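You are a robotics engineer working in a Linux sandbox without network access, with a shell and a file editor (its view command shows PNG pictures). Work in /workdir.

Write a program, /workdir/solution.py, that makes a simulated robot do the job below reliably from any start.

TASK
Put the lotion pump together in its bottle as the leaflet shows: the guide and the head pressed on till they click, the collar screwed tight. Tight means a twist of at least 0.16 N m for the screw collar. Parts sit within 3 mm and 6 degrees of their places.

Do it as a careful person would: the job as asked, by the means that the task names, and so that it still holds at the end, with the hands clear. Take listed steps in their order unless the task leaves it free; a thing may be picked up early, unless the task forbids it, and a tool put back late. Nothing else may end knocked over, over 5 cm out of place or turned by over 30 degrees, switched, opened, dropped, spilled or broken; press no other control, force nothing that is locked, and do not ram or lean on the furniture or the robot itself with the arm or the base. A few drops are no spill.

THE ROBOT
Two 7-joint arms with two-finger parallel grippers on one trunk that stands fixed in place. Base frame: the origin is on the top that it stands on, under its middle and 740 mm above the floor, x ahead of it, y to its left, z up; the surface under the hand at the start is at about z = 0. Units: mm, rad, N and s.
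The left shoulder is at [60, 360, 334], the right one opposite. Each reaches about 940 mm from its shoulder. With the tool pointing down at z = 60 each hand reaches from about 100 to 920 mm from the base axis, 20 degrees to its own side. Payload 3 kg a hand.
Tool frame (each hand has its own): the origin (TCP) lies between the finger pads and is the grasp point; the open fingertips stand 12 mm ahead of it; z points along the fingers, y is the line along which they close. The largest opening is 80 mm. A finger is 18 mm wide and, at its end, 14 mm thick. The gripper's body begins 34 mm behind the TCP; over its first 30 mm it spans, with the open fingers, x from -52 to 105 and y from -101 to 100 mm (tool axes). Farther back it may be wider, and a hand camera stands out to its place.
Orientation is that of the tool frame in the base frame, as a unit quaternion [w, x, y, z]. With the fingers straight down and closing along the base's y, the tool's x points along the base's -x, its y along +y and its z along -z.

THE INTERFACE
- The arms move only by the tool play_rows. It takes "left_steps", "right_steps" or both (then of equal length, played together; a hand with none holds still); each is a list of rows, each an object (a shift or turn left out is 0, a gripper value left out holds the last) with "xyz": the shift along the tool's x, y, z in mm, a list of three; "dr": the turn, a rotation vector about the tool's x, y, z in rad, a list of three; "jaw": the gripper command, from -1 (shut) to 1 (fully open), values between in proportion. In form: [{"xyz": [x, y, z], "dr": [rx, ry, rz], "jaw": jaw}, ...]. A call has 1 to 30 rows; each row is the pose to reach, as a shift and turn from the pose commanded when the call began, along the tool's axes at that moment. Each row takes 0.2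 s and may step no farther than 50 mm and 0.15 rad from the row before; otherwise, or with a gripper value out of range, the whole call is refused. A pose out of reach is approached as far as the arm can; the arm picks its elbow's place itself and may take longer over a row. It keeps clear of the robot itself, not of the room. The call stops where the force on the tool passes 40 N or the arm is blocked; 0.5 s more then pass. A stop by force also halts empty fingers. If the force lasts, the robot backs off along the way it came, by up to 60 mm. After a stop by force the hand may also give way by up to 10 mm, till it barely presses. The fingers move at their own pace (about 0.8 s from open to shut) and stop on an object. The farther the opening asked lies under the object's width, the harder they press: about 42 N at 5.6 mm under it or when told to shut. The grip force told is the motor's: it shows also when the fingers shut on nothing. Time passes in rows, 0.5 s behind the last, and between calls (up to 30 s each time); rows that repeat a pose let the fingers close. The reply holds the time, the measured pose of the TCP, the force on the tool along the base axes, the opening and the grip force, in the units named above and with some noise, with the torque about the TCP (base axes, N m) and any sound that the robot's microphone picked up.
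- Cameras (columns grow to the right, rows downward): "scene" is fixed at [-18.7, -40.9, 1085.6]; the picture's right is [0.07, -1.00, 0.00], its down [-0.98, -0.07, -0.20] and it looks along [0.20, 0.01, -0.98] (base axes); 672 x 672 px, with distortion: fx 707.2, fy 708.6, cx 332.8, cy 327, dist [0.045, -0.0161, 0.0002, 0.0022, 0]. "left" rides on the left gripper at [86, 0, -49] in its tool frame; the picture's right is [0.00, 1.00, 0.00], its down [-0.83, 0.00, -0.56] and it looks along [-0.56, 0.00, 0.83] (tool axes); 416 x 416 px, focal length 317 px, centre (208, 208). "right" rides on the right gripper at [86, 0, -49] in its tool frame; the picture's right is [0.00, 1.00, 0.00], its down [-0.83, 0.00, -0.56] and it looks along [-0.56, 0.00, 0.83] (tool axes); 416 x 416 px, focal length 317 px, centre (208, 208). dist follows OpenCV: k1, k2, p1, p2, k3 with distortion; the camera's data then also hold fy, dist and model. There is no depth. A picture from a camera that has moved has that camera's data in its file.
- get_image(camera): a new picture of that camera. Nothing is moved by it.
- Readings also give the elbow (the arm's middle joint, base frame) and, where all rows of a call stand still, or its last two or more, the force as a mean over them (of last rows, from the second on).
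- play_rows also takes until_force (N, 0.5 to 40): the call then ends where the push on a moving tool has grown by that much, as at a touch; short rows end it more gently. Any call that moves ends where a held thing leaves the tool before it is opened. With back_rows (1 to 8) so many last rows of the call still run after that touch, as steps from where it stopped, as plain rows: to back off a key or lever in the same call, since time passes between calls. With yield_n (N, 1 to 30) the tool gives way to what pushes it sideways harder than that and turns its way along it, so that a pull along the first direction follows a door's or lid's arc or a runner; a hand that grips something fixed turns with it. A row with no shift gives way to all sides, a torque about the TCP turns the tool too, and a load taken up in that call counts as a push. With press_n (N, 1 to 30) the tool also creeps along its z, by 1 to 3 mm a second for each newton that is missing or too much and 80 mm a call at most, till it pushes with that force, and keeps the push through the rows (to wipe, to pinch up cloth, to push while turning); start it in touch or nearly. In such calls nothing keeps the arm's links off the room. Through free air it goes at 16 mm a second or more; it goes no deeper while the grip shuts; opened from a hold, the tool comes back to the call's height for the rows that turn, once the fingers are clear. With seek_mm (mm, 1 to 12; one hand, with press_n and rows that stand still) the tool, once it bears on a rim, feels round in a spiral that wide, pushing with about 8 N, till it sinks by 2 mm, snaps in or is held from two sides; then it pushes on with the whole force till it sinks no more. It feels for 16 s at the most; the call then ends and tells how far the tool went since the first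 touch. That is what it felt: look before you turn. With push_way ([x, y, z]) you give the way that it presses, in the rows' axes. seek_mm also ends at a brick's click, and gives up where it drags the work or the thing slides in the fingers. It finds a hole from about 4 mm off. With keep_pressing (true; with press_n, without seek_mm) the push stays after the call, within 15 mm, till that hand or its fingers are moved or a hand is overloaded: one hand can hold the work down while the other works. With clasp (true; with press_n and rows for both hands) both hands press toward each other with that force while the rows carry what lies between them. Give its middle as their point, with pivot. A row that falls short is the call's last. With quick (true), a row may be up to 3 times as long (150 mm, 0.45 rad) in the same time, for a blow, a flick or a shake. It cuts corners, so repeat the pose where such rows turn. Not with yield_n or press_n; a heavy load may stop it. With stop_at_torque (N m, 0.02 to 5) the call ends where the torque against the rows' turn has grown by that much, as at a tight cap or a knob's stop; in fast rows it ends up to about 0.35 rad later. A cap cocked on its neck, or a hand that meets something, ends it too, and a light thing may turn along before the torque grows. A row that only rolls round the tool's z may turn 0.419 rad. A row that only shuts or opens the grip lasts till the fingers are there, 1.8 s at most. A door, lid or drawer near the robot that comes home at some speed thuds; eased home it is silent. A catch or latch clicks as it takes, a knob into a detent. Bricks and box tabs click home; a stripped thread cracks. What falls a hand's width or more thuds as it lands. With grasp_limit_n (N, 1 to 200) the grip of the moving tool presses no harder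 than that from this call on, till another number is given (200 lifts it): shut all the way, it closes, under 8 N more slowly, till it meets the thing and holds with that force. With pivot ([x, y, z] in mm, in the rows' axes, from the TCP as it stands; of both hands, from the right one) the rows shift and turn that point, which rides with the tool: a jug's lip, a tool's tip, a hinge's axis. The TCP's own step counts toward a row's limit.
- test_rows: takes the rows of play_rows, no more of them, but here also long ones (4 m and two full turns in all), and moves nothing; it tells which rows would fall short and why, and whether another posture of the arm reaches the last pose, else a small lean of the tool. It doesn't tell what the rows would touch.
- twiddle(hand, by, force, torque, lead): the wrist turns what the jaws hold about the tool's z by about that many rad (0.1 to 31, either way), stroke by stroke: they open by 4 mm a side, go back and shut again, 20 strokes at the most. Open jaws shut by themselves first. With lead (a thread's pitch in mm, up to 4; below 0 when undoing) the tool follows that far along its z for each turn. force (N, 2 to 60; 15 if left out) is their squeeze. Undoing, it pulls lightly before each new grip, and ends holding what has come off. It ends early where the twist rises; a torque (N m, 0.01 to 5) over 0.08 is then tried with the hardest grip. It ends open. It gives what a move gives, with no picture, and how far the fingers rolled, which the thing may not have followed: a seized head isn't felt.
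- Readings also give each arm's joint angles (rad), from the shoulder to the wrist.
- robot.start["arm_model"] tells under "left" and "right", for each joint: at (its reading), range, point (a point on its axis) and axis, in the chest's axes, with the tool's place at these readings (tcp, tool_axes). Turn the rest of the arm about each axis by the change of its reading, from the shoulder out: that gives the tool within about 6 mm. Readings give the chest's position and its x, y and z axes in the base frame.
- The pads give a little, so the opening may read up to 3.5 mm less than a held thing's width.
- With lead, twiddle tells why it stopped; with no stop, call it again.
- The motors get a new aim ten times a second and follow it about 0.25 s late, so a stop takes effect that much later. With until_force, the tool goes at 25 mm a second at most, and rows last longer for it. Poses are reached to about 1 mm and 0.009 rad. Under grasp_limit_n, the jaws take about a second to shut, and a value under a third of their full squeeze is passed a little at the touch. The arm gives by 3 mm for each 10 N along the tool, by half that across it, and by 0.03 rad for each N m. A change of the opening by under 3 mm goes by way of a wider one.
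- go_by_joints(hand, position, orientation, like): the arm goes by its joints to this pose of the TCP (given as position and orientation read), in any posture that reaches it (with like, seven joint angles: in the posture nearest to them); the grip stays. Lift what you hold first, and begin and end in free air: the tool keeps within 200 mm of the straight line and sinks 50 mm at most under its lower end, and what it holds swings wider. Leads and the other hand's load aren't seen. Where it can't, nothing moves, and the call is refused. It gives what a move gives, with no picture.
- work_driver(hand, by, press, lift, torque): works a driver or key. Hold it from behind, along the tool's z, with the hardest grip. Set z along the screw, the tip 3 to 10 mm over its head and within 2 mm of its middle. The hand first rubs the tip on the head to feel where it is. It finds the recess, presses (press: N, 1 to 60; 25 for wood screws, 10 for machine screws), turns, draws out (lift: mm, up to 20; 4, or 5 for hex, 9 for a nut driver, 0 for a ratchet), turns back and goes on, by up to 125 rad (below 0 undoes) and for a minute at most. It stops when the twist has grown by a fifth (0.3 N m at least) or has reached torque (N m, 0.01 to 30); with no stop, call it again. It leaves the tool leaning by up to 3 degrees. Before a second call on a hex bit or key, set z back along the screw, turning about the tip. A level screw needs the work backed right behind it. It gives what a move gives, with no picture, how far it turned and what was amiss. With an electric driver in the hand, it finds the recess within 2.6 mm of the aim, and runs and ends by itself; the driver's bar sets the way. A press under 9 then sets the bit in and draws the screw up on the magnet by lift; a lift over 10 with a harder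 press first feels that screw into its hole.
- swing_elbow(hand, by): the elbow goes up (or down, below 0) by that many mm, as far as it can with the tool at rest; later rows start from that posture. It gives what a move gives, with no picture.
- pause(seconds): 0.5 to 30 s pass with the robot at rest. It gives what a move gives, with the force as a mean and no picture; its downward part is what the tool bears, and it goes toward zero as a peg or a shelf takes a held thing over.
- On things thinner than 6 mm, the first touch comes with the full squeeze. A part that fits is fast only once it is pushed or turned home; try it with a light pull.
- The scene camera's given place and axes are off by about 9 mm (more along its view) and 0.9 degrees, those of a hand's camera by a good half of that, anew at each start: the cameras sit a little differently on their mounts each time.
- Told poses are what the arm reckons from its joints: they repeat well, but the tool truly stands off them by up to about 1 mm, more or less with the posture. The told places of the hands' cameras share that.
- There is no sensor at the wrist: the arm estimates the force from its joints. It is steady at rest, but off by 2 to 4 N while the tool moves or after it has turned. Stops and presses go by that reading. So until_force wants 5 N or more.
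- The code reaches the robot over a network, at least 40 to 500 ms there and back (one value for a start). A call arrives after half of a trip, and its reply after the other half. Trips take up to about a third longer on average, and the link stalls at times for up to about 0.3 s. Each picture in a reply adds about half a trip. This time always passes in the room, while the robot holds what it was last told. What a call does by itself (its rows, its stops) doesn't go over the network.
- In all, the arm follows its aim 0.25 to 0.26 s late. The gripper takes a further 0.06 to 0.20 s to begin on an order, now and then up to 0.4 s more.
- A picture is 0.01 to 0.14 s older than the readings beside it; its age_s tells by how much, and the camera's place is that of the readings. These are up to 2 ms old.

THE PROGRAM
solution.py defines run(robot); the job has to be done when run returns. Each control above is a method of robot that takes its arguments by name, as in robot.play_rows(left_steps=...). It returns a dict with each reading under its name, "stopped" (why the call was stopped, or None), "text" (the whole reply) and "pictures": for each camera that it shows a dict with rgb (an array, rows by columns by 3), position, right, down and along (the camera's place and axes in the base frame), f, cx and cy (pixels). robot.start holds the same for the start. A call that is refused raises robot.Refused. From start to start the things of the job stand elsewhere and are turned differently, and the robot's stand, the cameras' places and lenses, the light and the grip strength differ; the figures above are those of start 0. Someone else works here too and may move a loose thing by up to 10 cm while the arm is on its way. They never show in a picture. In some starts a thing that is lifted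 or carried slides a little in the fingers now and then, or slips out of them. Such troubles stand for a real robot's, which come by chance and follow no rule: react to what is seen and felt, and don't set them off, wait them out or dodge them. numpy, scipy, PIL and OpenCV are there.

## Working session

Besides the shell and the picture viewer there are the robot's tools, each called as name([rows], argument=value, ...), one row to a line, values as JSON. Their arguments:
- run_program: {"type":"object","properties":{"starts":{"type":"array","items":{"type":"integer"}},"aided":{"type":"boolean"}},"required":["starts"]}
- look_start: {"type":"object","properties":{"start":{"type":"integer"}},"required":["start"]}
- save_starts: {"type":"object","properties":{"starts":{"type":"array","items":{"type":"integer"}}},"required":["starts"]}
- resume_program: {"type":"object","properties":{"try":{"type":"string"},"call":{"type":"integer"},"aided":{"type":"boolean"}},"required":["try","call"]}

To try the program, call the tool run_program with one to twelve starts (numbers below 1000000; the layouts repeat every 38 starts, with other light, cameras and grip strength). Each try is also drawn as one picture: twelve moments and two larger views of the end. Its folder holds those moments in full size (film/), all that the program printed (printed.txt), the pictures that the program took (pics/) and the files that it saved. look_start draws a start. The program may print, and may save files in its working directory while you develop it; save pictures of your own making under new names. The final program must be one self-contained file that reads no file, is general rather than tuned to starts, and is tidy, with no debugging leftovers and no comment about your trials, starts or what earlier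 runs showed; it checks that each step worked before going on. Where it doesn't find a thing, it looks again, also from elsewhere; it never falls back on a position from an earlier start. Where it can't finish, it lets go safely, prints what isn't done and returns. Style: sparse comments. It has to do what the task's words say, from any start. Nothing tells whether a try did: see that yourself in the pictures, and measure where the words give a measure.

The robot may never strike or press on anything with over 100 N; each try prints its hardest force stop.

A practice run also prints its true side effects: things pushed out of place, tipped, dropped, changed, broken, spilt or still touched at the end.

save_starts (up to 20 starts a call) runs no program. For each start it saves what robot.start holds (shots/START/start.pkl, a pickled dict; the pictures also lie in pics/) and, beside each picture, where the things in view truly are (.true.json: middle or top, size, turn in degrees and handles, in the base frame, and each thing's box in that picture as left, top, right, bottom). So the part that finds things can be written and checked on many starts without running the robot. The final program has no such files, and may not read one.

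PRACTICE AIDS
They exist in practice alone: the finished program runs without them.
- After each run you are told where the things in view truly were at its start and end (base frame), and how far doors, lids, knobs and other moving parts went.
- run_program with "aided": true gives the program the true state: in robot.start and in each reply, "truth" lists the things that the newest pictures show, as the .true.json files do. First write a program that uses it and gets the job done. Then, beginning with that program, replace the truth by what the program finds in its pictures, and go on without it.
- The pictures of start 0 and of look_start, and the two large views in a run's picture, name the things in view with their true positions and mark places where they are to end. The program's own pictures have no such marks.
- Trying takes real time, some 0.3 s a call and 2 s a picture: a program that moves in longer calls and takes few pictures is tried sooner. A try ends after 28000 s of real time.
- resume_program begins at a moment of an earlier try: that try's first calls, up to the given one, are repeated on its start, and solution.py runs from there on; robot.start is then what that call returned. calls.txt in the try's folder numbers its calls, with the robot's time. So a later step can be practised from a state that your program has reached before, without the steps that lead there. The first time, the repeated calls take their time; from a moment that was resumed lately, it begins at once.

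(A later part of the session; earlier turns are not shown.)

```bash
cd /workdir && ls && cat build.py && wc -l src/* && python3 dev/sum.py 044
```

```text
build.py
data
dev
pics
runs
shots
solution.py
src
start0
view
import sys,glob,base64,re
src='\n\n\n'.join(open(f).read().strip('\n') for f in sorted(glob.glob('/workdir/src/*.py')))+'\n'
src=re.sub(r'\n{4,}','\n\n\n',src)
if sys.argv[1:2]!=['clean']:
    state=[a for a in sys.argv[1:] if a.endswith('.pkl')]
    src+=open('/workdir/dev/model.py').read()+f"\nSTATE={base64.b64encode(open(state[0],'rb').read()) if state else None}\n"+open('/workdir/dev/tail.py').read()
    for a in sys.argv[1:]:
        if a.endswith('.py'): src+=open(a).read()
compile(src,'solution.py','exec')
open('/workdir/solution.py','w').write(src)
   96 src/00_math.py
   79 src/10_kin.py
   89 src/20_solids.py
  158 src/30_shapes.py
  207 src/40_view.py
  159 src/50_scene.py
   33 src/55_calibrate.py
  215 src/60_arm.py
  159 src/70_rig.py
  107 src/80_grasp.py
   66 src/85_push.py
  399 src/90_job.py
 1767 total
044_67 bot0.7 bar1.0 tub1.6 bal1.7 MAKE_ROOM MAKE_ROOM MAKE_ROOM spr3.0 plu0.8 gui1.2 col1.3 h2 tw0.61/13.2 tw0.56/13.4 hea1.2
044_77 bot1.6 DOWN ref bot0.8 bar1.1 tub1.6 bal1.9 spr0.6 plu0.6 gui1.3 col1.4 h5X h5 tw0.06/10.2 tw0.45/13.2 tw0.55/13.2 hea1.2
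044_81 bot1.0 bar1.3 tub1.7 MAKE_ROOM SURVEY bal2.3 spr0.7 plu0.6 gui1.5 col3.4 tw0.38/12.6 tw0.06/12.7 tw0.45/12.7 hea1.2
044_82 bot2.9 DOWN bot0.7 bar1.1 tub1.6 bal1.9 spr3.1 [212 pick the spring is no longer where it was see] SURVEY MAKE_ROOM [255 make_room there is no way to take the spring] spr6.1 [273 pick the spring is no longer where it was see] SURVEY spr6.8 [323 pick the arm cannot get at the spring that wa] MAKE_ROOM [333 make_room there is no way to take the spring] spr10.5 plu0.9 gui1.8 col1.2 tw0.55/13.5 tw0.36/13.5 hea1.7
044_85 bot2.6 [48 pick the bottle is no longer where it was see] SURVEY MAKE_ROOM bot2.6 DOWN bot0.6 [142 pick the bottle slipped out of the fingers] SURVEY bot2.7 DOWN [199 hover the bottle slipped out of the fingers] SURVEY bot1.9 DOWN bot0.7 bar1.0 tub1.6 bal1.8 spr0.6 plu0.7 gui1.3 ref col1.3 ref ref tw0.47/13.0 tw0.58/13.2 hea1.1
044_89 MAKE_ROOM bot3.7 DOWN bot0.6 bar0.9 tub1.5 bal2.1 spr1.0 h5X h9X h13X [341 insert the spring would not go in] DOWN spr0.6 plu0.7 gui1.4 col1.3 tw0.01/11.3 tw0.38/12.8 tw0.78/12.8 hea4.8 DOWN hea1.6
044_90 bot0.8 bar1.2 MAKE_ROOM MAKE_ROOM tub3.4 ref bal1.8 spr0.8 plu3.0 gui1.4 [298 pick the guide is no longer where it was seen] SURVEY gui1.4 col1.2 h5X tw0.52/13.0 tw0.74/13.2 hea1.2
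044_92 bot0.7 bar0.9 tub1.6 bal1.9 spr1.8 plu0.8 gui1.3 col1.0 tw0.77/12.6 tw0.8/12.6 hea1.2 [391 pick the head is no longer where it was seen] SURVEY hea1.3
044_102 bot0.7 bar1.0 tub1.7 bal1.8 spr0.7 plu0.7 gui3.4 ref col0.9 tw-0.04/11.1 tw0.44/11.9 tw0.47/12.0 hea1.1
044_105 bot0.7 bar1.0 tub1.6 bal1.7 MAKE_ROOM MAKE_ROOM MAKE_ROOM SURVEY spr2.4 plu0.8 gui1.2 col1.4 h5X tw0.66/13.3 tw0.51/13.3 hea1.1
```

```bash
cd /workdir && cat src/90_job.py
```

```text
def screwed(T, angle):
    """The pose T turned clockwise about the vertical through it, following a thread of 4 mm pitch."""
    return pose(about(2, -angle) @ T[:3, :3], T[:3, 3] - 2 * angle / np.pi * EZ)


def bore_signs(view, barrel):
    """How clearly a picture down the barrel shows each part in it; from 1 on there is no doubt.

    The tube is a small bright hole in a dark ring, the ball a wider disc with a blue rim, and the spring covers the ring."""
    logs = np.log(view.rgb + 8.0)
    x, y = grid(*[np.arange(-2.5, 2.6, 0.25)] * 2)
    circles = np.multiply.outer(np.arange(14), about(2, all_round(48)) @ EX)
    pixels = view.pixel(apply(inv(view.T) @ barrel, np.c_[x, y, 0 * x + 20][:, None, None] + circles))
    rings = np.stack([map_coordinates(logs[..., k], [pixels.imag, pixels.real], order=1) for k in range(3)], -1)
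    rings = rings[rings[:, :7].std(2).sum((1, 2)).argmin()].mean(1)
    light, blue = rings.mean(1), (rings - rings[-1]) @ [-1, 0, 1]
    return {'tube': (light[1] - light[4]) / 0.8, 'ball': min((light[4] - light[6]) / 0.45, blue[5] / 0.25),
            'spring': (light[9] - light[7] + 2 * blue[4]) / 1.15}


class Job(Rig):
    def __init__(self, robot):
        super().__init__(robot)
        self.released = self.stuck = self.crossed = False
        self.turned, self.pushed = 0, []
        self.steps = [(f'fitting the {name}', self.fit, name) for name in PARTS]
        self.steps.insert(-1, ('tightening the collar', self.fasten))

    def seat(self, name, height=None):
        """The pose in which a part belongs, or the one with its foot at another height."""
        part = PARTS[name]
        base = PARTS[part.onto].seat if part.onto in PARTS else 0
        return self.scene.where[part.onto] @ shift(z=(height or part.seat) - base)

    def goals(self, name):
        """The poses at which the part is let go, and how far above them it clears the stack."""
        top = max(self.scene.where[part][2, 3] + SHAPES[part].height for part in self.stack)
        goal = self.seat(name, PARTS[name].release)
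        return goal @ pose(about(2, all_round(24))), top - goal[2, 3]

    def free_places(self, name):
        middle = self.scene.where['holder'][1, 3]
        x, y = grid(np.arange(220, 561, 20), np.arange(middle - 380, min(middle + 420, 520), 20))
        places = np.c_[x, y, 0 * x]
        solids = self.scene.solids([name]) + placed(self.seat('bottle'), SHAPES['bottle'].solids) + POST + ARM_BASES
        room = np.minimum(distance(solids, places, 70 + SHAPES[name].size), distance(solids, places + 100 * EZ, 200) - 40)
        chosen = []
        for _ in range(3):
            chosen.append(places[np.argmax(room - 0.03 * np.abs(x - 420) - 0.02 * np.abs(y) - 2e-4 * (y - middle) ** 2)])
            room = room - 45 * (norm(places - chosen[-1]) < 150)
        return pose(p=chosen)

    def rest_goals(self, name, R):
        turns = pose(about(2, all_round(12)) @ R, (8 - (SHAPES[name].hull @ R[2]).min()) * EZ)
        return (self.free_places(name)[:, None] @ turns).reshape(-1, 4, 4)

    def pick(self, name, hold):
        arm, shape, T = hold.arm, SHAPES[name], self.scene.where[name]
        self.tried.append(T @ hold.grasp)
        self.take_up(arm)
        arm.grip(hold.width + SPARE)
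        self.go(arm, hold.posture)
        views = [self.look(arm)]
        self.confirm(name, views)
        if not arm.can_reach(T @ hold.grasp):
            raise Trouble(f'the arm cannot get at the {name} that way')
        if arm.move(T @ hold.grasp @ shift(*6 * hold.way), until_force=10):
            raise Trouble(f'the hand met something on its way to the {name}')
        views.append(self.look(arm))
        self.confirm(name, views[1:])
        T = self.scene.where[name] = eased(shape, fitted(shape, T, views, [1, 1, 0, 0, 0, 0]), views, [1, 1, 0.5, 0, 0, 0])
        arm.move(T @ hold.grasp, 4)
        held = squeezed(inv(arm.T) @ T)
        if not -4.5 < arm.grip(0) - hold.width < 3:
            if arm.opening < 4:
                self.scene.barren.append((name, shape.centre(T)))
            arm.grip(max(hold.width, arm.opening) + SPARE)
            raise Trouble(f'the fingers did not close on the {name}')
        arm.part, arm.held, arm.source = name, held, self.scene.where.pop(name)
        self.stuck = False
        arm.lift(hold.lift, 4)
        arm.withdraw(self.obstacles(arm), hold.way)

    def confirm(self, name, views):
        shape = SHAPES[name]
        self.scene.shade(views, name)
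        poses = np.array([fitted(shape, self.scene.where[name], views, [reach, reach, 0, 0, 0, 0]) for reach in (0.8, 5)])
        found, total = match(shape, poses, views, strict=1)
        if found[0] < 0.12 * (total[0] - 60) or found[1] > 1.3 * found[0] + 15 and norm(np.diff(poses[:, :3, 3], axis=0)) > 3:
            del self.scene.where[name]
            raise Trouble(f'the {name} is no longer where it was seen')

    def hover(self, arm, ends, rise, costs=0):
        """Brings the held part over the handiest of the poses `ends` and tells which that is."""
        paths = raised(ends @ inv(arm.held), rise, rise / 2, 5)
        postures, reaching = arm.plan(paths, self.obstacles(arm), fingers(arm.opening + SPARE), keep=8)
        k = np.argmin(reaching + costs)
        if (reaching + costs)[k] == np.inf:
            raise Trouble(f'the {arm.part} cannot be brought there as it is held')
        self.go(arm, postures[k])
        return k

    def set_down(self, arm, ends):
        """Puts the held part down at one of the poses `ends`, or else back where it was."""
        costs, ends = np.r_[misfit(arm.part, ends, None), 20], np.array([*self.scene.rested(arm.part, ends), arm.source])
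        end = ends[self.hover(arm, ends, 45, costs)]
        self.check_hold(arm, [self.look(arm)])
        arm.move(shift(z=14) @ end @ inv(arm.held))
        arm.move(shift(z=-1) @ end @ inv(arm.held), 2, until_force=6)
        self.let_go(arm)

    def let_go(self, arm):
        self.scene.where[arm.part], arm.part = arm.T @ arm.held, None
        arm.grip(arm.opening + SPARE)
        arm.withdraw(self.obstacles(arm))

    def check_hold(self, arm, views):
        """Measures how the part sits between the fingers, in which it may have slid."""
        shape, views = SHAPES[arm.part], [view.from_hand() for view in views]
        if arm.part == 'ball':
            return
        merit = merit_of(shape, views)
        length, share = grid(np.arange(0, 18, 0.7), np.linspace(0, 1, 7))
        downs = -unit(np.outer(share, arm.T[2, :3]) + np.outer(1 - share, arm.held[:3, :3] @ arm.source[2, :3]))
        slid = pose(p=downs * length[:, None]) @ arm.held
        spread = [2.5, 0.2, 2.5, 0.06, 0.06, 0.08] if shape.period else [2, 0.2, 2, 0.004, 0.06, 0.004]
        swung = climb(merit, slid[::8], inv(arm.held)[:3, 3], spread, 3 * 0.7 ** np.arange(7), 200)[0]
        options = np.array([eased(shape, T, views, [0.4, 0.15, 0.4, 0.004, 0.008, 0.004])
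                            for T in (arm.held, slid[merit(slid, 0.5).argmax()], squeezed(swung))])
        arm.held = options[np.argmax((merit(options, 0) - [0, 10, 30]) / [1, 1.15, 1.5])]

    def find_stack(self, views):
        """Follows the holder, with all that is in it, to where the pictures show it; false if they show it gone."""
        where = self.scene.where
        for view in views:
            view.shade(view.hand + self.scene.solids(self.stack))
        shape = Shape.joined([(SHAPES[name], inv(where['holder']) @ where[name]) for name in self.stack])
        T = fitted(shape, where['holder'], views, [2, 2, 0.3, 0, 0, 0.02])
        found, total = match(shape, T[None], views, strict=1)
        if found[0] > 0.2 * total[0] + 30:
            where.update({name: T @ inv(where['holder']) @ where[name] for name in self.stack})
        return found[0] > 0.2 * total[0] - 25

    def take_aim(self, arm):
        """Measures the held part and its target from two places beside it; false if the target is gone."""
        onto, above = PARTS[arm.part].onto, arm.T
        shape, view = SHAPES[onto], self.look(arm)
        angle, radius = grid(all_round(12), (25, 50))
        steps = pose(p=about(2, angle) @ EX * radius[:, None])
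        seen = []
        for step in steps:
            view.shade(view.hand + placed(inv(step), self.scene.solids([onto], above=9.5)))
            seen.append(match(shape, inv(step) @ self.scene.where[onto][None], [view])[1][0])
        seen, views = np.where(arm.can_slide(steps @ above, self.obstacles(arm)), seen, -1), [view]
        for _ in range(2):
            if seen.max() > 0:
                step = steps[seen.argmax()]
                seen[norm(steps[:, :3, 3] - step[:3, 3]) < 55] /= 10
                arm.move(step @ above)
                views.append(self.look(arm))
        if not self.find_stack(views):
            return False
        self.scene.shade(views, onto)
        self.scene.where[onto] = eased(shape, self.scene.where[onto], views, [0.7, 0.7, 0.4, 0, 0, 0])
        self.check_hold(arm, views)
        return True

    def feed(self, arm, goal, tries):
        """Lowers the held part into place, trying round about wherever it stops on a rim."""
        offset, ledge = ORIGIN, np.inf
        while arm.move(shift(*offset) @ goal, 1.6, until_force=6):
            left = arm.T[2, 3] - goal[2, 3]
            if left < PARTS[arm.part].slack:
                break
            if left < ledge - 3:
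                ledge, others = left, [offset + about(2, 2.4 * k) @ EX * 0.65 * k ** 0.5 for k in range(1, tries)]
            if not others:
                return False
            offset = others.pop(0)
            arm.lift(3)
            arm.move(shift(*offset + (left + 4) * EZ) @ goal)
        return True

    def press(self, arm):
        """Pushes down in small steps until the part has snapped on and bears, then eases off."""
        free = arm.read('ft_force')[2]
        for _ in range(14):
            if arm.read('ft_force')[2] - free > (9 if 'snap' in self.heard else 22):
                break
            arm.lift(-1.3)
        arm.lift(arm.T[2, 3] - arm.aim[2, 3] - 0.7)

    def insert(self, arm):
        name = arm.part
        for tries in (5, 9, 13):
            goals, rise = self.goals(name)
            k = self.hover(arm, goals, rise + 18, misfit(name, goals, self.seat(name)))
            if not self.take_aim(arm):
                self.survey()
                continue
            goal = self.goals(name)[0][k] @ inv(arm.held)
            arm.haven = shift(z=rise + 18) @ goal
            arm.move(arm.haven)
            arm.move(shift(z=min(rise + 5, 48)) @ goal, 2.5, until_force=6)
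            self.heard.clear()
            if self.feed(arm, goal, tries):
                if name in ('guide', 'head'):
                    self.press(arm)
                self.released = True
                return self.let_go(arm)
            arm.move(arm.haven, 8)
        raise Trouble(f'the {name} would not go in')

    def face_collar(self):
        """Brings a hand to the collar, slanted past the stem; gives the arm, its gripping pose and its stroke."""
        yaw, lean, sweep = grid(all_round(24), (0.85, 1, 1.15, -1.05), (1.8, 1.3, 0.8))
        turns = yaw[:, None] - sweep[:, None] * np.r_[0, np.linspace(0, 1, 7)]
        paths = pose(pointing(turns, lean[:, None]), self.seat('collar', 150)[:3, 3] + np.outer([65] + 7 * [0], EZ))
        plans = [arm.plan(paths, self.obstacles(arm, ['collar']), fingers(60), margin=3) for arm in self.arms]
        costs = np.array([cost for _, cost in plans]) + 1.5 / sweep + np.abs(lean - 0.85)
        side, k = np.unravel_index(costs.argmin(), costs.shape)
        if costs[side, k] == np.inf:
            raise Trouble('neither hand can turn the collar')
        arm = self.arms[side]
        self.take_up(arm)
        arm.grip(60)
        self.go(arm, plans[side][0][k])
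        if not self.find_stack([self.look(arm)]):
            self.survey()
            raise Trouble('the bottle is no longer where it was seen')
        return arm, pose(paths[k, 1, :3, :3], self.seat('collar', 150)[:3, 3]), sweep[k]

    def stroke(self, arm, start, angle):
        """Grips the collar, turns it and lets go; gives the twist that it bore if it resisted."""
        arm.move(start, pace=0.145)
        if abs(arm.grip(0) - 42) > 4:
            arm.grip(60)
            raise Trouble('the fingers did not close on the collar')
        stopped = arm.move(screwed(start, angle), pace=0.14 if self.turned + angle < 11.5 else 0.06,
                           stop_at_torque=0.4 if angle > 0 else 1.2)
        self.turned -= turn_of(arm.T[:3, :3] @ start[:3, :3].T)[2]
        first = last = arm.twist
        for _ in range(6 * stopped * (angle > 0)):
            if last < first + 0.4:
                arm.move(screwed(arm.aim, 0.02))
                last = arm.twist
        arm.grip(60)
        return (last - arm.twist) * stopped

    def screw(self):
        """Turns the collar until it has borne a firm twist twice, after undoing it if it had jammed on the way."""
        arm, start, sweep = self.face_collar()
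        for _ in range(int(self.turned / sweep + 2) * self.crossed):
            self.stroke(arm, screwed(start, sweep), -sweep)
        self.crossed, borne = False, 0
        for _ in range(36):
            borne += self.stroke(arm, start, sweep) > 0.25
            if borne == 2:
                return arm.withdraw(self.obstacles(arm))
        raise Trouble('the collar did not come tight')

    def fasten(self):
        self.screw()
        seat = self.seat('collar')
        if self.turned < 10 and self.gauge('collar', self.look_at('collar', seat, top=True), seat)[1][2, 3] > seat[2, 3] + 2:
            self.crossed = True
            raise Trouble('the collar jammed before it was down')
        self.scene.where['collar'] = seat

    def gauge(self, name, views, T):
        """The likeness and pose of a part that is thought to stand on the stack, turned like T."""
        shape = SHAPES[name]
        self.scene.shade(views, name)
        merit, options = merit_of(shape, views, strict=1), []
        for rises in ([0], np.arange(3, 70)):
            rise, yaw = grid(rises, all_round(72) if name == 'head' else 0)
            poses = pose(about(2, yaw) @ T[:3, :3], T[:3, 3] + np.outer(rise, EZ))
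            options.append(fitted(shape, poses[merit(poses, 0.8).argmax()], views, [0.7, 0.7, 0.4, 0.012, 0.012, 0.03]))
        found, total = match(shape, np.array(options), views, strict=1)
        likeness = found / (total + 60)
        k = np.argmax(likeness / [1, 1.4])
        return likeness[k], options[k]

    def verify(self, name):
        """Adds the part to the stack if it is seen to sit in its place."""
        doubt, self.stuck = 1 if self.released else 0.7, False
        self.scene.where[name] = self.seat(name, 137 if name == 'collar' else None)
        if name in ('tube', 'ball', 'spring'):
            yaw, lean, height = grid(all_round(20), (0.3, 0.6, 0.9), (130, 170))
            views = self.look_from(pointing(yaw, lean), self.seat(name, 160)[:3, 3] + np.outer(height, EZ), height / 100, 1)
            sign, off = bore_signs(views[0], self.scene.where['barrel'])[name], 0
        else:
            views = self.look_at(name, self.scene.where[name], top=True)
            likeness, T = self.gauge(name, views, self.scene.where[name])
            sign, off = likeness / 0.3, T[2, 3] - self.scene.where[name][2, 3]
        self.note = sign, off
        if sign < doubt and not self.find_stack(views):
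            self.survey()
            raise Trouble('the holder is no longer where it was seen')
        self.released = False
        if sign < doubt:
            del self.scene.where[name]
            raise Trouble(f'the {name} is not in its place')
        if off > (3.5 if name not in ('guide', 'head') or self.heard[-1:] == ['snap'] else 2):
            self.scene.where[name], self.stuck = T, True
            raise Trouble(f'the {name} sits too high')
        self.stack.append(name)
        self.find_stack(views)

    def fetch(self, name):
        """Gets the part into a hand that can put it in, by way of the table where needed; None if it is not found."""
        for _ in range(5):
            if not (self.stuck and name in self.scene.where or self.locate(name)):
                return None
            goals, rise = self.goals(name)
            blinding = name == 'bottle' and self.scene.where[name][2, 2] < 0.7
            if not blinding and (hold := choose_hold(self, name, goals, rise + 18, self.seat(name))):
                self.pick(name, hold)
                return hold.arm
            holds = (choose_hold(self, name, self.rest_goals(name, about(1, tilt)), 45) for tilt in (0, -np.pi / 2, np.pi / 2))
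            if hold := next(filter(None, holds), None):
                self.pick(name, hold)
                self.set_down(hold.arm, hold.ends)
            else:
                self.make_room(name)
        raise Trouble(f'no hold on the {name} lets it be put in')

    def make_room(self, name):
        """Pushes the part, or a loose thing beside it, a little way along the table."""
        push = choose_push(self, name)
        if not push:
            raise Trouble(f'there is no way to take the {name}')
        arm, thing = push.arm, push.thing
        self.tried.append(push.start)
        self.take_up(arm)
        arm.grip(0)
        self.go(arm, push.posture)
        self.confirm(name, [self.look(arm)])
        if arm.move(push.start, until_force=8):
            raise Trouble(f'the hand met something on its way to the {thing}')
        self.pushed.append(thing)
        arm.move(shift(*push.step) @ push.start, 3, until_force=18)
        self.scene.where[thing] = push.end
        arm.move(shift(*-8 * unit(push.step)) @ arm.aim)
        arm.withdraw(self.obstacles(arm))
        if thing != name:
            self.survey()

    def recover(self):
        """Gets the hands clear and empty after a step has failed."""
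        if arm := self.busy:
            with suppress(Trouble):
                if arm.clearance(arm.q, self.obstacles(arm), arm.tip) < 15:
                    arm.move(arm.haven, 10)
            with suppress(Trouble):
                arm.rise(self.obstacles(arm), 90)
        for arm in self.arms:
            if arm.part:
                self.set_down(arm, self.rest_goals(arm.part, np.eye(3)))

    def persist(self, step, *arguments):
        """Tries a step several times and tells whether it worked."""
        for attempt in range(8):
            try:
                if attempt:
                    self.recover()
                step(*arguments)
                return True
            except Trouble as trouble:
                print(f'Setback: {trouble}.')
        return False

    def fit(self, name):
        if not self.released and (arm := self.fetch(name)):
            self.insert(arm)
        self.verify(name)
        self.tried.clear()

    def leave(self):
        """Empties the hands, by lowering a part where it is if need be, and takes them clear."""
        with suppress(Trouble):
            self.recover()
        for arm in self.arms:
            if arm.part:
                arm.move(shift(z=-arm.T[2, 3]) @ arm.aim, until_force=6)
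                self.let_go(arm)
        self.park()

    def work(self):
        if self.persist(self.wake) and self.persist(self.survey):
            while self.steps and self.persist(*self.steps[0][1:]):
                self.steps.pop(0)
        self.persist(self.leave)


def run(robot):
    job = Job(robot)
    job.work()
    print(f'Not done: {", ".join(step[0] for step in job.steps)}.' if job.steps else 'The pump is assembled.')
```

```bash
cd /workdir && cat src/70_rig.py src/80_grasp.py src/85_push.py
```

```text
# Looking round. A lookout is a camera place, yaw and lean for the left arm; the right arm mirrors it.

LOOKOUTS = [((330, 520, 470), 0.9, 0.62), ((450, 400, 470), 0, 0.55), ((485, 120, 470), -0.2, 0.45), ((320, 270, 450), 0.9, 0.6),
            ((290, 50, 430), -1.3, 0.55), ((140, 140, 440), -1.6, 0.75), ((200, 60, 420), -0.6, 0.95)]
UNSEEN = [box(-100, 800, -850, 850, 0, 200), box(480, 800, -850, 850, 0, 275)]
EASIEST_FIRST = FIXTURES + ('bottle', 'collar', 'head', 'tube', 'plunger', 'barrel', 'guide', 'spring', 'ball')


class Rig:
    """The robot together with what it knows of the table."""

    def __init__(self, robot):
        self.robot, self.reply, self.heard = robot, robot.start, []
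        self.chance = np.random.default_rng(0)
        self.arms = [Arm(self, 'left'), Arm(self, 'right')]
        self.scene, self.leads, self.stack = Scene(), {}, ['holder']
        self.busy, self.surveys, self.tried = None, 0, []

    def call(self, name, **arguments):
        try:
            reply = getattr(self.robot, name)(**arguments)
        except self.robot.Refused as refusal:
            raise Refusal(f'{name} was refused ({refusal})') from None
        self.reply = {**self.reply, **reply}
        self.heard += [sound for sound in ('pop', 'snap') if sound in str(reply.get('heard'))]
        for arm in self.arms:
            if arm.part and (arm.opening < 4 or 'left the tool' in str(reply.get('stopped'))):
                name, arm.part = arm.part, None
                arm.aim = arm.haven = arm.T
                arm.grip(20)
                raise Trouble(f'the {name} slipped out of the fingers')
        return reply

    def other(self, arm):
        return self.arms[arm is self.arms[0]]

    def obstacles(self, arm, but=()):
        return ROOM + self.scene.solids(but) + self.other(arm).as_solids(self.other(arm).rest)

    def wake(self):
        for arm in self.arms:
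            x, y, z = arm.T[:3, 3]
            arm.move(pose(arm.T[:3, :3], (min(x, 650), y, max(z, 400))), 45)
        for arm in self.arms:
            arm.go(arm.rest, ROOM + UNSEEN + self.other(arm).as_solids(self.other(arm).q))

    def park(self):
        if self.busy:
            self.busy.go(self.busy.rest, self.obstacles(self.busy))
            self.busy = None

    def take_up(self, arm):
        """One arm works at a time while the other waits at rest."""
        if self.busy is not arm:
            self.park()
            self.busy = arm

    def go(self, arm, q, also=()):
        self.take_up(arm)
        arm.go(q, self.obstacles(arm) + list(also))

    def look(self, arm):
        view = View(arm, self.call('get_image', camera=arm.side)['pictures'][arm.side], arm.opening)
        if arm.part:
            view.hand += placed(view.tool @ arm.held, SHAPES[arm.part].solids)
        return view

    def tour(self, arm):
        """Pictures of the table from all lookouts, which shift and sink on later tours."""
        views = []
        for place, yaw, lean in LOOKOUTS:
            stray = self.chance.uniform(-1, 1, (12, 4)) * [45, 45, 60, 0.4] - [0, 0, 40, 0]
            stray[0] *= self.surveys > 1
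            R = pointing(yaw * arm.outward + stray[:, 3], lean)
            tools = pose(R, np.multiply(place, (1, arm.outward, 1)) + stray[:, :3] - R @ CAMERA[:3, 3])
            postures, costs = arm.plan(tools[:, None], self.obstacles(arm) + UNSEEN, arm.tip, margin=15, keep=8)
            if costs.min() < np.inf:
                self.go(arm, postures[np.argmax(costs < np.inf)], UNSEEN)
                views.append(self.look(arm))
        if not self.surveys:
            arm.grip(25)
            views.append(self.look(arm))
            arm.grip(80)
        return views

    def survey(self):
        """Looks over the whole table and finds everything on it anew."""
        self.park()
        views = [view for arm in self.arms for view in self.tour(arm)]
        if not self.surveys:
            calibrate(views)
        self.surveys += 1
        before, self.scene.where = self.scene.where, {}
        for name in EASIEST_FIRST:
            if name in self.stack[1:] or name in [arm.part for arm in self.arms]:
                continue
            poses, scores = self.scene.search(name, views)
            self.scene.where[name] = standard(name, poses[0])
            self.leads[name] = varied(SHAPES[name], poses[scores >= min(scores[0], 0.5 * scores[0])], 4)
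            if name in FIXTURES:
                self.scene.where[name] = self.scene.refine(name, poses[0], views)
            if name == 'holder':
                for part in self.stack[1:]:
                    self.scene.where[part] = self.scene.where[name] @ inv(before[name]) @ before[part]

    def look_from(self, R, eyes, costs, count):
        """Pictures from the cheapest camera places that differ enough in their way of looking."""
        tools, rays, views = pose(R, eyes - R @ CAMERA[:3, 3]), R @ CAMERA[:3, 2], []
        plans = [arm.plan(tools[:, None], self.obstacles(arm), arm.tip, margin=15) for arm in self.arms]
        costs = costs + np.array([cost for _, cost in plans])
        for _ in range(count):
            side, k = np.unravel_index(np.argmin(costs + [[0.4 * (arm is not self.busy)] for arm in self.arms]), costs.shape)
            if costs[side, k] == np.inf:
                raise Trouble('there is no place to look from')
            costs[:, rays @ rays[k] > 0.87] += 5
            self.go(self.arms[side], plans[side][0][k])
            views.append(self.look(self.arms[side]))
        return views

    def look_at(self, name, T, top=False):
        shape = SHAPES[name]
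        yaw, lean, extra = grid(all_round(20), (-0.45, -0.2, 1.35) if top else (-0.25, 0.05, 0.3, 0.9, 1.15), (0, 70, 150))
        R = pointing(yaw, lean)
        aim = apply(T, (shape.height - 8) * EZ) if top else shape.centre(T)
        eyes = aim - R @ CAMERA[:3, 2] * (140 + 0.8 * shape.size + extra)[:, None]
        points = apply(T, shape.corners)
        hidden = first_hit(self.scene.solids([name], above=9.5) + POST + ARM_BASES, points, eyes[:, None] - points) < 1
        return self.look_from(R, eyes, extra / 150 + 4 * hidden.mean(-1), 2)

    def inspect(self, name, T):
        """The likeness and pose of a loose part, seen from close to where it is thought to be."""
        shape = SHAPES[name]
        for _ in range(2):
            lead, views = T, self.look_at(name, T)
            poses, scores = self.scene.search(name, views, near=lead, blur=2.5)
            T = self.scene.refine(name, poses[0], views)
            if scores[0] < 0.12 or norm(shape.centre(T) - shape.centre(lead)) < 20:
                break
            self.scene.where[name] = T
        return scores[0], T

    def locate(self, name):
        """Finds a loose part, going over the whole table again where needed; tells whether it did."""
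        sure, finds = 0.17 if SHAPES[name].finish == 'shiny' else 0.3, []
        for attempt in range(name not in self.scene.where, 3):
            if attempt:
                self.survey()
            for lead in self.leads[name] if attempt else [self.scene.where[name]]:
                finds.append(self.inspect(name, lead))
                if finds[-1][0] > sure:
                    break
            score, T = max(finds, key=lambda find: find[0])
            if score > (sure / 2 if attempt else sure):
                self.scene.where[name] = standard(name, T)
                return True
        del self.scene.where[name]
        return False


# Choosing a hold. A part goes onto another; its foot ends at `seat` and is let go at `release` above the table.
# `slack` is how far short of that it may stop. A grip is a width, its span along the axis and its number of sides.

Part = namedtuple('Part', 'onto seat release slack grips')
PARTS = {
    'bottle': Part('holder', 10, 10, 16, [(54, 50, 106, 2), (35, 114, 134, 24)]),
    'barrel': Part('bottle', 74, 75, 25, [(26, 73, 86, 24), (26, 20, 68, 24)]),
    'tube': Part('barrel', 18, 92, 1.5, [(20, 65, 76, 24), (9, 25, 64, 24)]),
    'ball': Part('barrel', 84, 160, 1.5, [(12, 3, 9, 24)]),
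    'spring': Part('barrel', 94, 142, 9, [(18.5, 0, 40, 24)]),
    'plunger': Part('barrel', 134, 137, 14, [(12, 28, 62, 24), (20, 1, 12, 24)]),
    'guide': Part('plunger', 152, 152, 12, [(26, 8, 18, 24), (20.4, 0, 8, 24)]),
    'collar': Part('guide', 128, 137, 4, [(42.8, 0, 21, 24)]),
    'head': Part('plunger', 184, 184, 8, [(32, 15, 22, 24), (26, 0, 15, 24)]),
}
Hold = namedtuple('Hold', 'cost arm posture grasp way lift width ends')
SPARE = 11


def attitude(T):
    """The cost of a tool's slant: best is a little lean with the camera up."""
    lean = np.arctan2(T[..., 2, 0], -T[..., 2, 2])
    return 0.25 * np.abs(lean - 0.3) + 0.15 * (lean < 0)


def grasps(name, T, solids, goal, goal_solids, grip, fineness):
    """Tool poses in the part's frame (a spin about its axis and the rest), the ways back from them, and their costs."""
    width, low, high, sides = grip
    lean, height, aside = grid(all_round(32) - np.pi, np.linspace(low - 10, high + 10, 31), np.arange(-4, 11, 2))
    G = pose(pointing(0, lean), np.c_[np.where(lean < 0, -aside, aside), 0 * aside, height])
    x, _, z = carried(inv(G), axis_spots(*np.arange(low + 0.25, high, 0.5))).T
    touch = 0.5 * ramp(np.maximum(np.abs(x), np.abs(z - 2)), 9.5, 7).sum(0)
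    costs = 5 / (touch + 0.01) + attitude(goal @ G) + 0.03 * np.abs(aside) + 0.002 * (high - height)
    if sides == 2:  # Flat faces may also be gripped near their edge.
        G[:, 0, 3] += 28 * np.sign(lean) * (np.abs(lean) > 0.9)
    own = SHAPES[name].solids
    jaws, palm = np.vstack([fingers(width + 1), fingers(width + SPARE)]), PALM + [0, 0, 0, 2]
    hand = np.vstack([jaws, palm])
    fine = touch >= 3.5
    fine[fine] = (gap(own[:3], G[fine], hand) > 0) & (gap(goal_solids, goal @ G[fine], np.vstack([hand, fingers(width - 6)])) > 0.9)
    yaw, k = grid(all_round(sides * fineness if sides > 2 else 2), np.nonzero(fine)[0])
    spins, G, lean, costs = pose(about(2, yaw)), G[k], lean[k], costs[k]
    for obstacles, spheres in ((TABLE, hand[::5]), (solids + placed(T, own[3:]), jaws), (solids, palm)):
        room = gap(obstacles, T @ spins @ G, spheres, 60)
        costs = costs + 0.4 * ramp(room, 6, 1) * (obstacles is not TABLE)
        spins, G, lean, yaw, costs = (v[room > 0.9] for v in (spins, G, lean, yaw, costs))
    order = np.argsort(costs)
    best = order[np.unique(np.c_[lean, yaw][order], True, axis=0)[1]]
    spins, G, costs = spins[best], G[best], costs[best]
    slants = np.linspace(-1.2, 1.2, 7)
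    ways = about(1, slants) @ -EZ
    paths = (T @ spins @ G)[:, None, None] @ pose(p=ways[:, None] * [[10], [22], [35], [50]])
    room = np.minimum(gap(solids, paths, hand), 4 * gap(placed(T, own), paths, hand[len(jaws) // 2:]))
    costs = (costs + attitude(T @ spins @ G))[:, None] + 0.3 * np.abs(slants) + ramp(room[..., -1], 18, 6)
    costs[(room < [0.9, 1, 2, 6]).any(-1)] = np.inf
    fine = costs.min(1) < np.inf
    return spins[fine], G[fine], ways[costs.argmin(1)][fine], costs.min(1)[fine]


def misfit(name, ends, seat):
    """The cost of a part's turn about its axis: the bottle must suit the pocket, the nozzle had best run along it."""
    if seat is None:
        heights = carried(ends, SHAPES[name].corners)[..., 2]
        return np.where(heights.min(-1) < -1, np.inf, heights.max(-1) / 15 * (name == 'head'))
    askew = np.abs(ends[..., :3, 0] @ seat[:3, 0]) < 0.999
    return np.where(askew, {'bottle': np.inf, 'head': 1.5}.get(name, 0), 0)


def staleness(tools, tried):
    """The cost of tool poses that are like ones which have failed."""
    return sum(3 * ramp(norm(tools[:, :3, 3] - T[:3, 3]) / 100 + norm(tools[:, :3, 1:3] - T[:3, 1:3]).sum(-1), 1.2, 0) for T in tried)


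def cheapest(options):
    return min((option for option in options if option.cost < np.inf), key=lambda option: option.cost, default=None)


def choose_hold(rig, name, goals, rise, seat=None, fineness=1):
    """The cheapest way for either arm to take the part so that it can also bring it to one of the goals."""
    T, solids, holds = rig.scene.where[name], ROOM + rig.scene.solids([name]), []
    below = TABLE + rig.scene.solids(set(SHAPES) - set(rig.stack))
    lift = 8 + max(goals[0, 2, 3] + rise - 18 - T[2, 3], 0) * rig.stuck
    for grip in PARTS[name].grips:
        spins, G, ways, costs = grasps(name, T, solids, goals[0], TABLE if seat is None else below, grip, fineness)
        tools, tip = T @ spins @ G, fingers(grip[0] + SPARE)
        costs += staleness(tools, rig.tried)
        paths = np.stack([shift(z=up) @ tools @ pose(p=back * ways) for up, back in ((0, 50), (0, 22), (0, 0), (lift, 0), (lift, 40))], 1)
        for arm in rig.arms:
            obstacles = rig.obstacles(arm, [name])
            postures, taking = arm.plan(paths, obstacles, tip, keep=2 + 3 * fineness)
            fine = np.nonzero(taking < np.inf)[0]
            if not len(fine):
                continue
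            kinds, kind = np.unique(G[fine], return_inverse=True, axis=0)
            bringing = arm.plan(raised((goals @ kinds[:, None]).reshape(-1, 4, 4), rise, rise / 2, 0), obstacles, tip, keep=3)[1]
            ends = goals @ inv(spins[fine])[:, None]
            total = (costs + taking)[fine] + (bringing.reshape(len(kinds), -1)[kind] + misfit(name, ends, seat)).min(1)
            k = fine[total.argmin()]
            holds.append(Hold(total.min(), arm, postures[k], spins[k] @ G[k], ways[k], lift, grip[0], ends[total.argmin()]))
    return cheapest(holds) or fineness == 1 and choose_hold(rig, name, goals, rise, seat, 3)


def squeezed(held):
    """A part's pose in the hand once the pads have centred it."""
    axis, foot = held[:3, 2], held[:3, 3]
    level = unit(axis * [1, 0, 1])
    return pose(turn_onto(axis, level) @ held[:3, :3], (foot - axis * (foot @ axis)) * [1, 0, 1] + level * (foot @ axis))
# Making room for the fingers by pushing

Push = namedtuple('Push', 'cost arm posture thing start step end')


def slides(scene, thing, lengths):
    """Pushes that run the thing into nothing: the point touched, the step, and the pose that it roughly ends in."""
    shape, T = SHAPES[thing], scene.where[thing]
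    own, around, centre = placed(T, shape.solids), WALLS + POST + ARM_BASES + scene.solids([thing]), shape.centre(T)
    for share, angle, length in zip(*grid((0.1, 0.3, 0.5, 0.7, 0.9) if abs(T[2, 2]) < 0.7 else 0.5, all_round(12), lengths)):
        way, aim = about(2, angle) @ EX, apply(T, share * shape.height * EZ)
        aim[2] = aim[2] if abs(T[2, 2]) < 0.7 else scene.ground(centre, thing) + 6
        touch = aim - way * max(200 - first_hit(own, aim - 200 * way, way), 0)
        lever = (touch - centre) * [1, 1, 0]
        steps = np.linspace(ORIGIN, way * length, 7)
        poses = pose(about(2, np.cross(lever, steps)[:, 2] / (lever @ lever + shape.size ** 2 / 4)), touch + steps) @ shift(*-touch) @ T
        room = distance(around, carried(poses, shape.hull)).min(-1)
        if room.min() > min(room[0], 4) - 2 and distance(own, touch - 10 * way) > 7:
            yield touch, way * length, poses[-1]


def plan_push(rig, thing, touch, step, end):
    """The cheapest way for either arm to make the push with shut fingertips."""
    top = touch[2] + min((touch[2] - rig.scene.ground(touch + unit(step) * 3, thing)) / 4, 15)
    yaw, lean, roll, aside, height = grid(all_round(24), np.arange(-0.75, 1.1, 0.15), (-0.3, 0, 0.3), (-4, 0, 4),
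                                          (top, top - 4.5, top - 9))
    R, tip, way = about(2, yaw) @ about(0, roll) @ pointing(0, lean), fingers(0), unit(step)
    points = carried(pose(R), tip)
    leading = (points * softmax(points @ (way - 1.5 * EZ), 1)[..., None]).sum(1)
    places = touch - 9 * way + np.outer(aside, np.cross(EZ, way)) - leading
    places[:, 2] = height + 1 - points[..., 2].min(1)
    paths = pose(R[:, None], places[:, None] + [70 * EZ, 30 * EZ, ORIGIN, step / 2, step + 8 * way, step + 45 * EZ])
    own = placed(rig.scene.where[thing], SHAPES[thing].solids)
    room = gap(ROOM + rig.scene.solids([thing]), paths, np.vstack([tip, PALM + [0, 0, 0, 2]])).min(1)
    fine = np.minimum(room, gap(own, paths[:, :3], np.vstack([tip, PALM + [0, 0, 0, 10]])).min(1)) > 0.9
    costs = (attitude(pose(R)) + np.abs(roll) + np.abs(R[:, :, :2].swapaxes(1, 2) @ way).min(1) + height / 20
             + np.abs(aside) / 8 + 2 * ramp(room, 5, 1) + staleness(paths[:, 2], rig.tried))
    pushes, paths, costs = [], paths[fine], costs[fine]
    for arm in rig.arms * (len(paths) > 0):
        postures, reaching = arm.plan(paths, rig.obstacles(arm, [thing]), tip)
        k = np.argmin(costs + reaching)
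        pushes.append(Push(costs[k] + reaching[k], arm, postures[k], thing, paths[k, 2], step + 8 * way, end))
    return cheapest(pushes)


def choose_push(rig, name):
    """The push, on the part or a loose thing near it, that leaves the hand the most room to take the part."""
    scene, after = rig.scene, Scene()
    hands = []
    for grip in PARTS[name].grips:
        spins, G = grasps(name, scene.where[name], TABLE, scene.where[name], [], grip, 2)[:2]
        hands += [(spins @ G, np.vstack([fingers(grip[0] + SPARE), PALM + [0, 0, 0, 2]]))] * (len(G) > 0)

    def ease(thing, T):
        after.where = {**scene.where, thing: T}
        rooms = np.concatenate([gap(ROOM[1:] + after.solids([name]), after.where[name] @ G, hand) for G, hand in hands] + [[-99]])
        return np.sort(rooms.clip(None, 12))[-12:].mean()

    options, now = [], ease(name, scene.where[name])
    for thing, T in scene.where.items():
        near = distance(placed(T, SHAPES[thing].solids), SHAPES[name].centre(scene.where[name])) < 125
        if thing == name or near and thing not in rig.stack + rig.pushed:
            for touch, step, end in slides(scene, thing, 20 if thing in FIXTURES else (25, 45, 70)):
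                options.append((ease(thing, end) - now - norm(step) / 40 - (thing != name), thing, touch, step, end))
    pushes = (plan_push(rig, *option) for gain, *option in sorted(options, key=lambda option: -option[0]) if gain > 0)
    return cheapest(push._replace(cost=push.cost + 0.4 * k) for k, push in zip(range(4), filter(None, pushes)))
```

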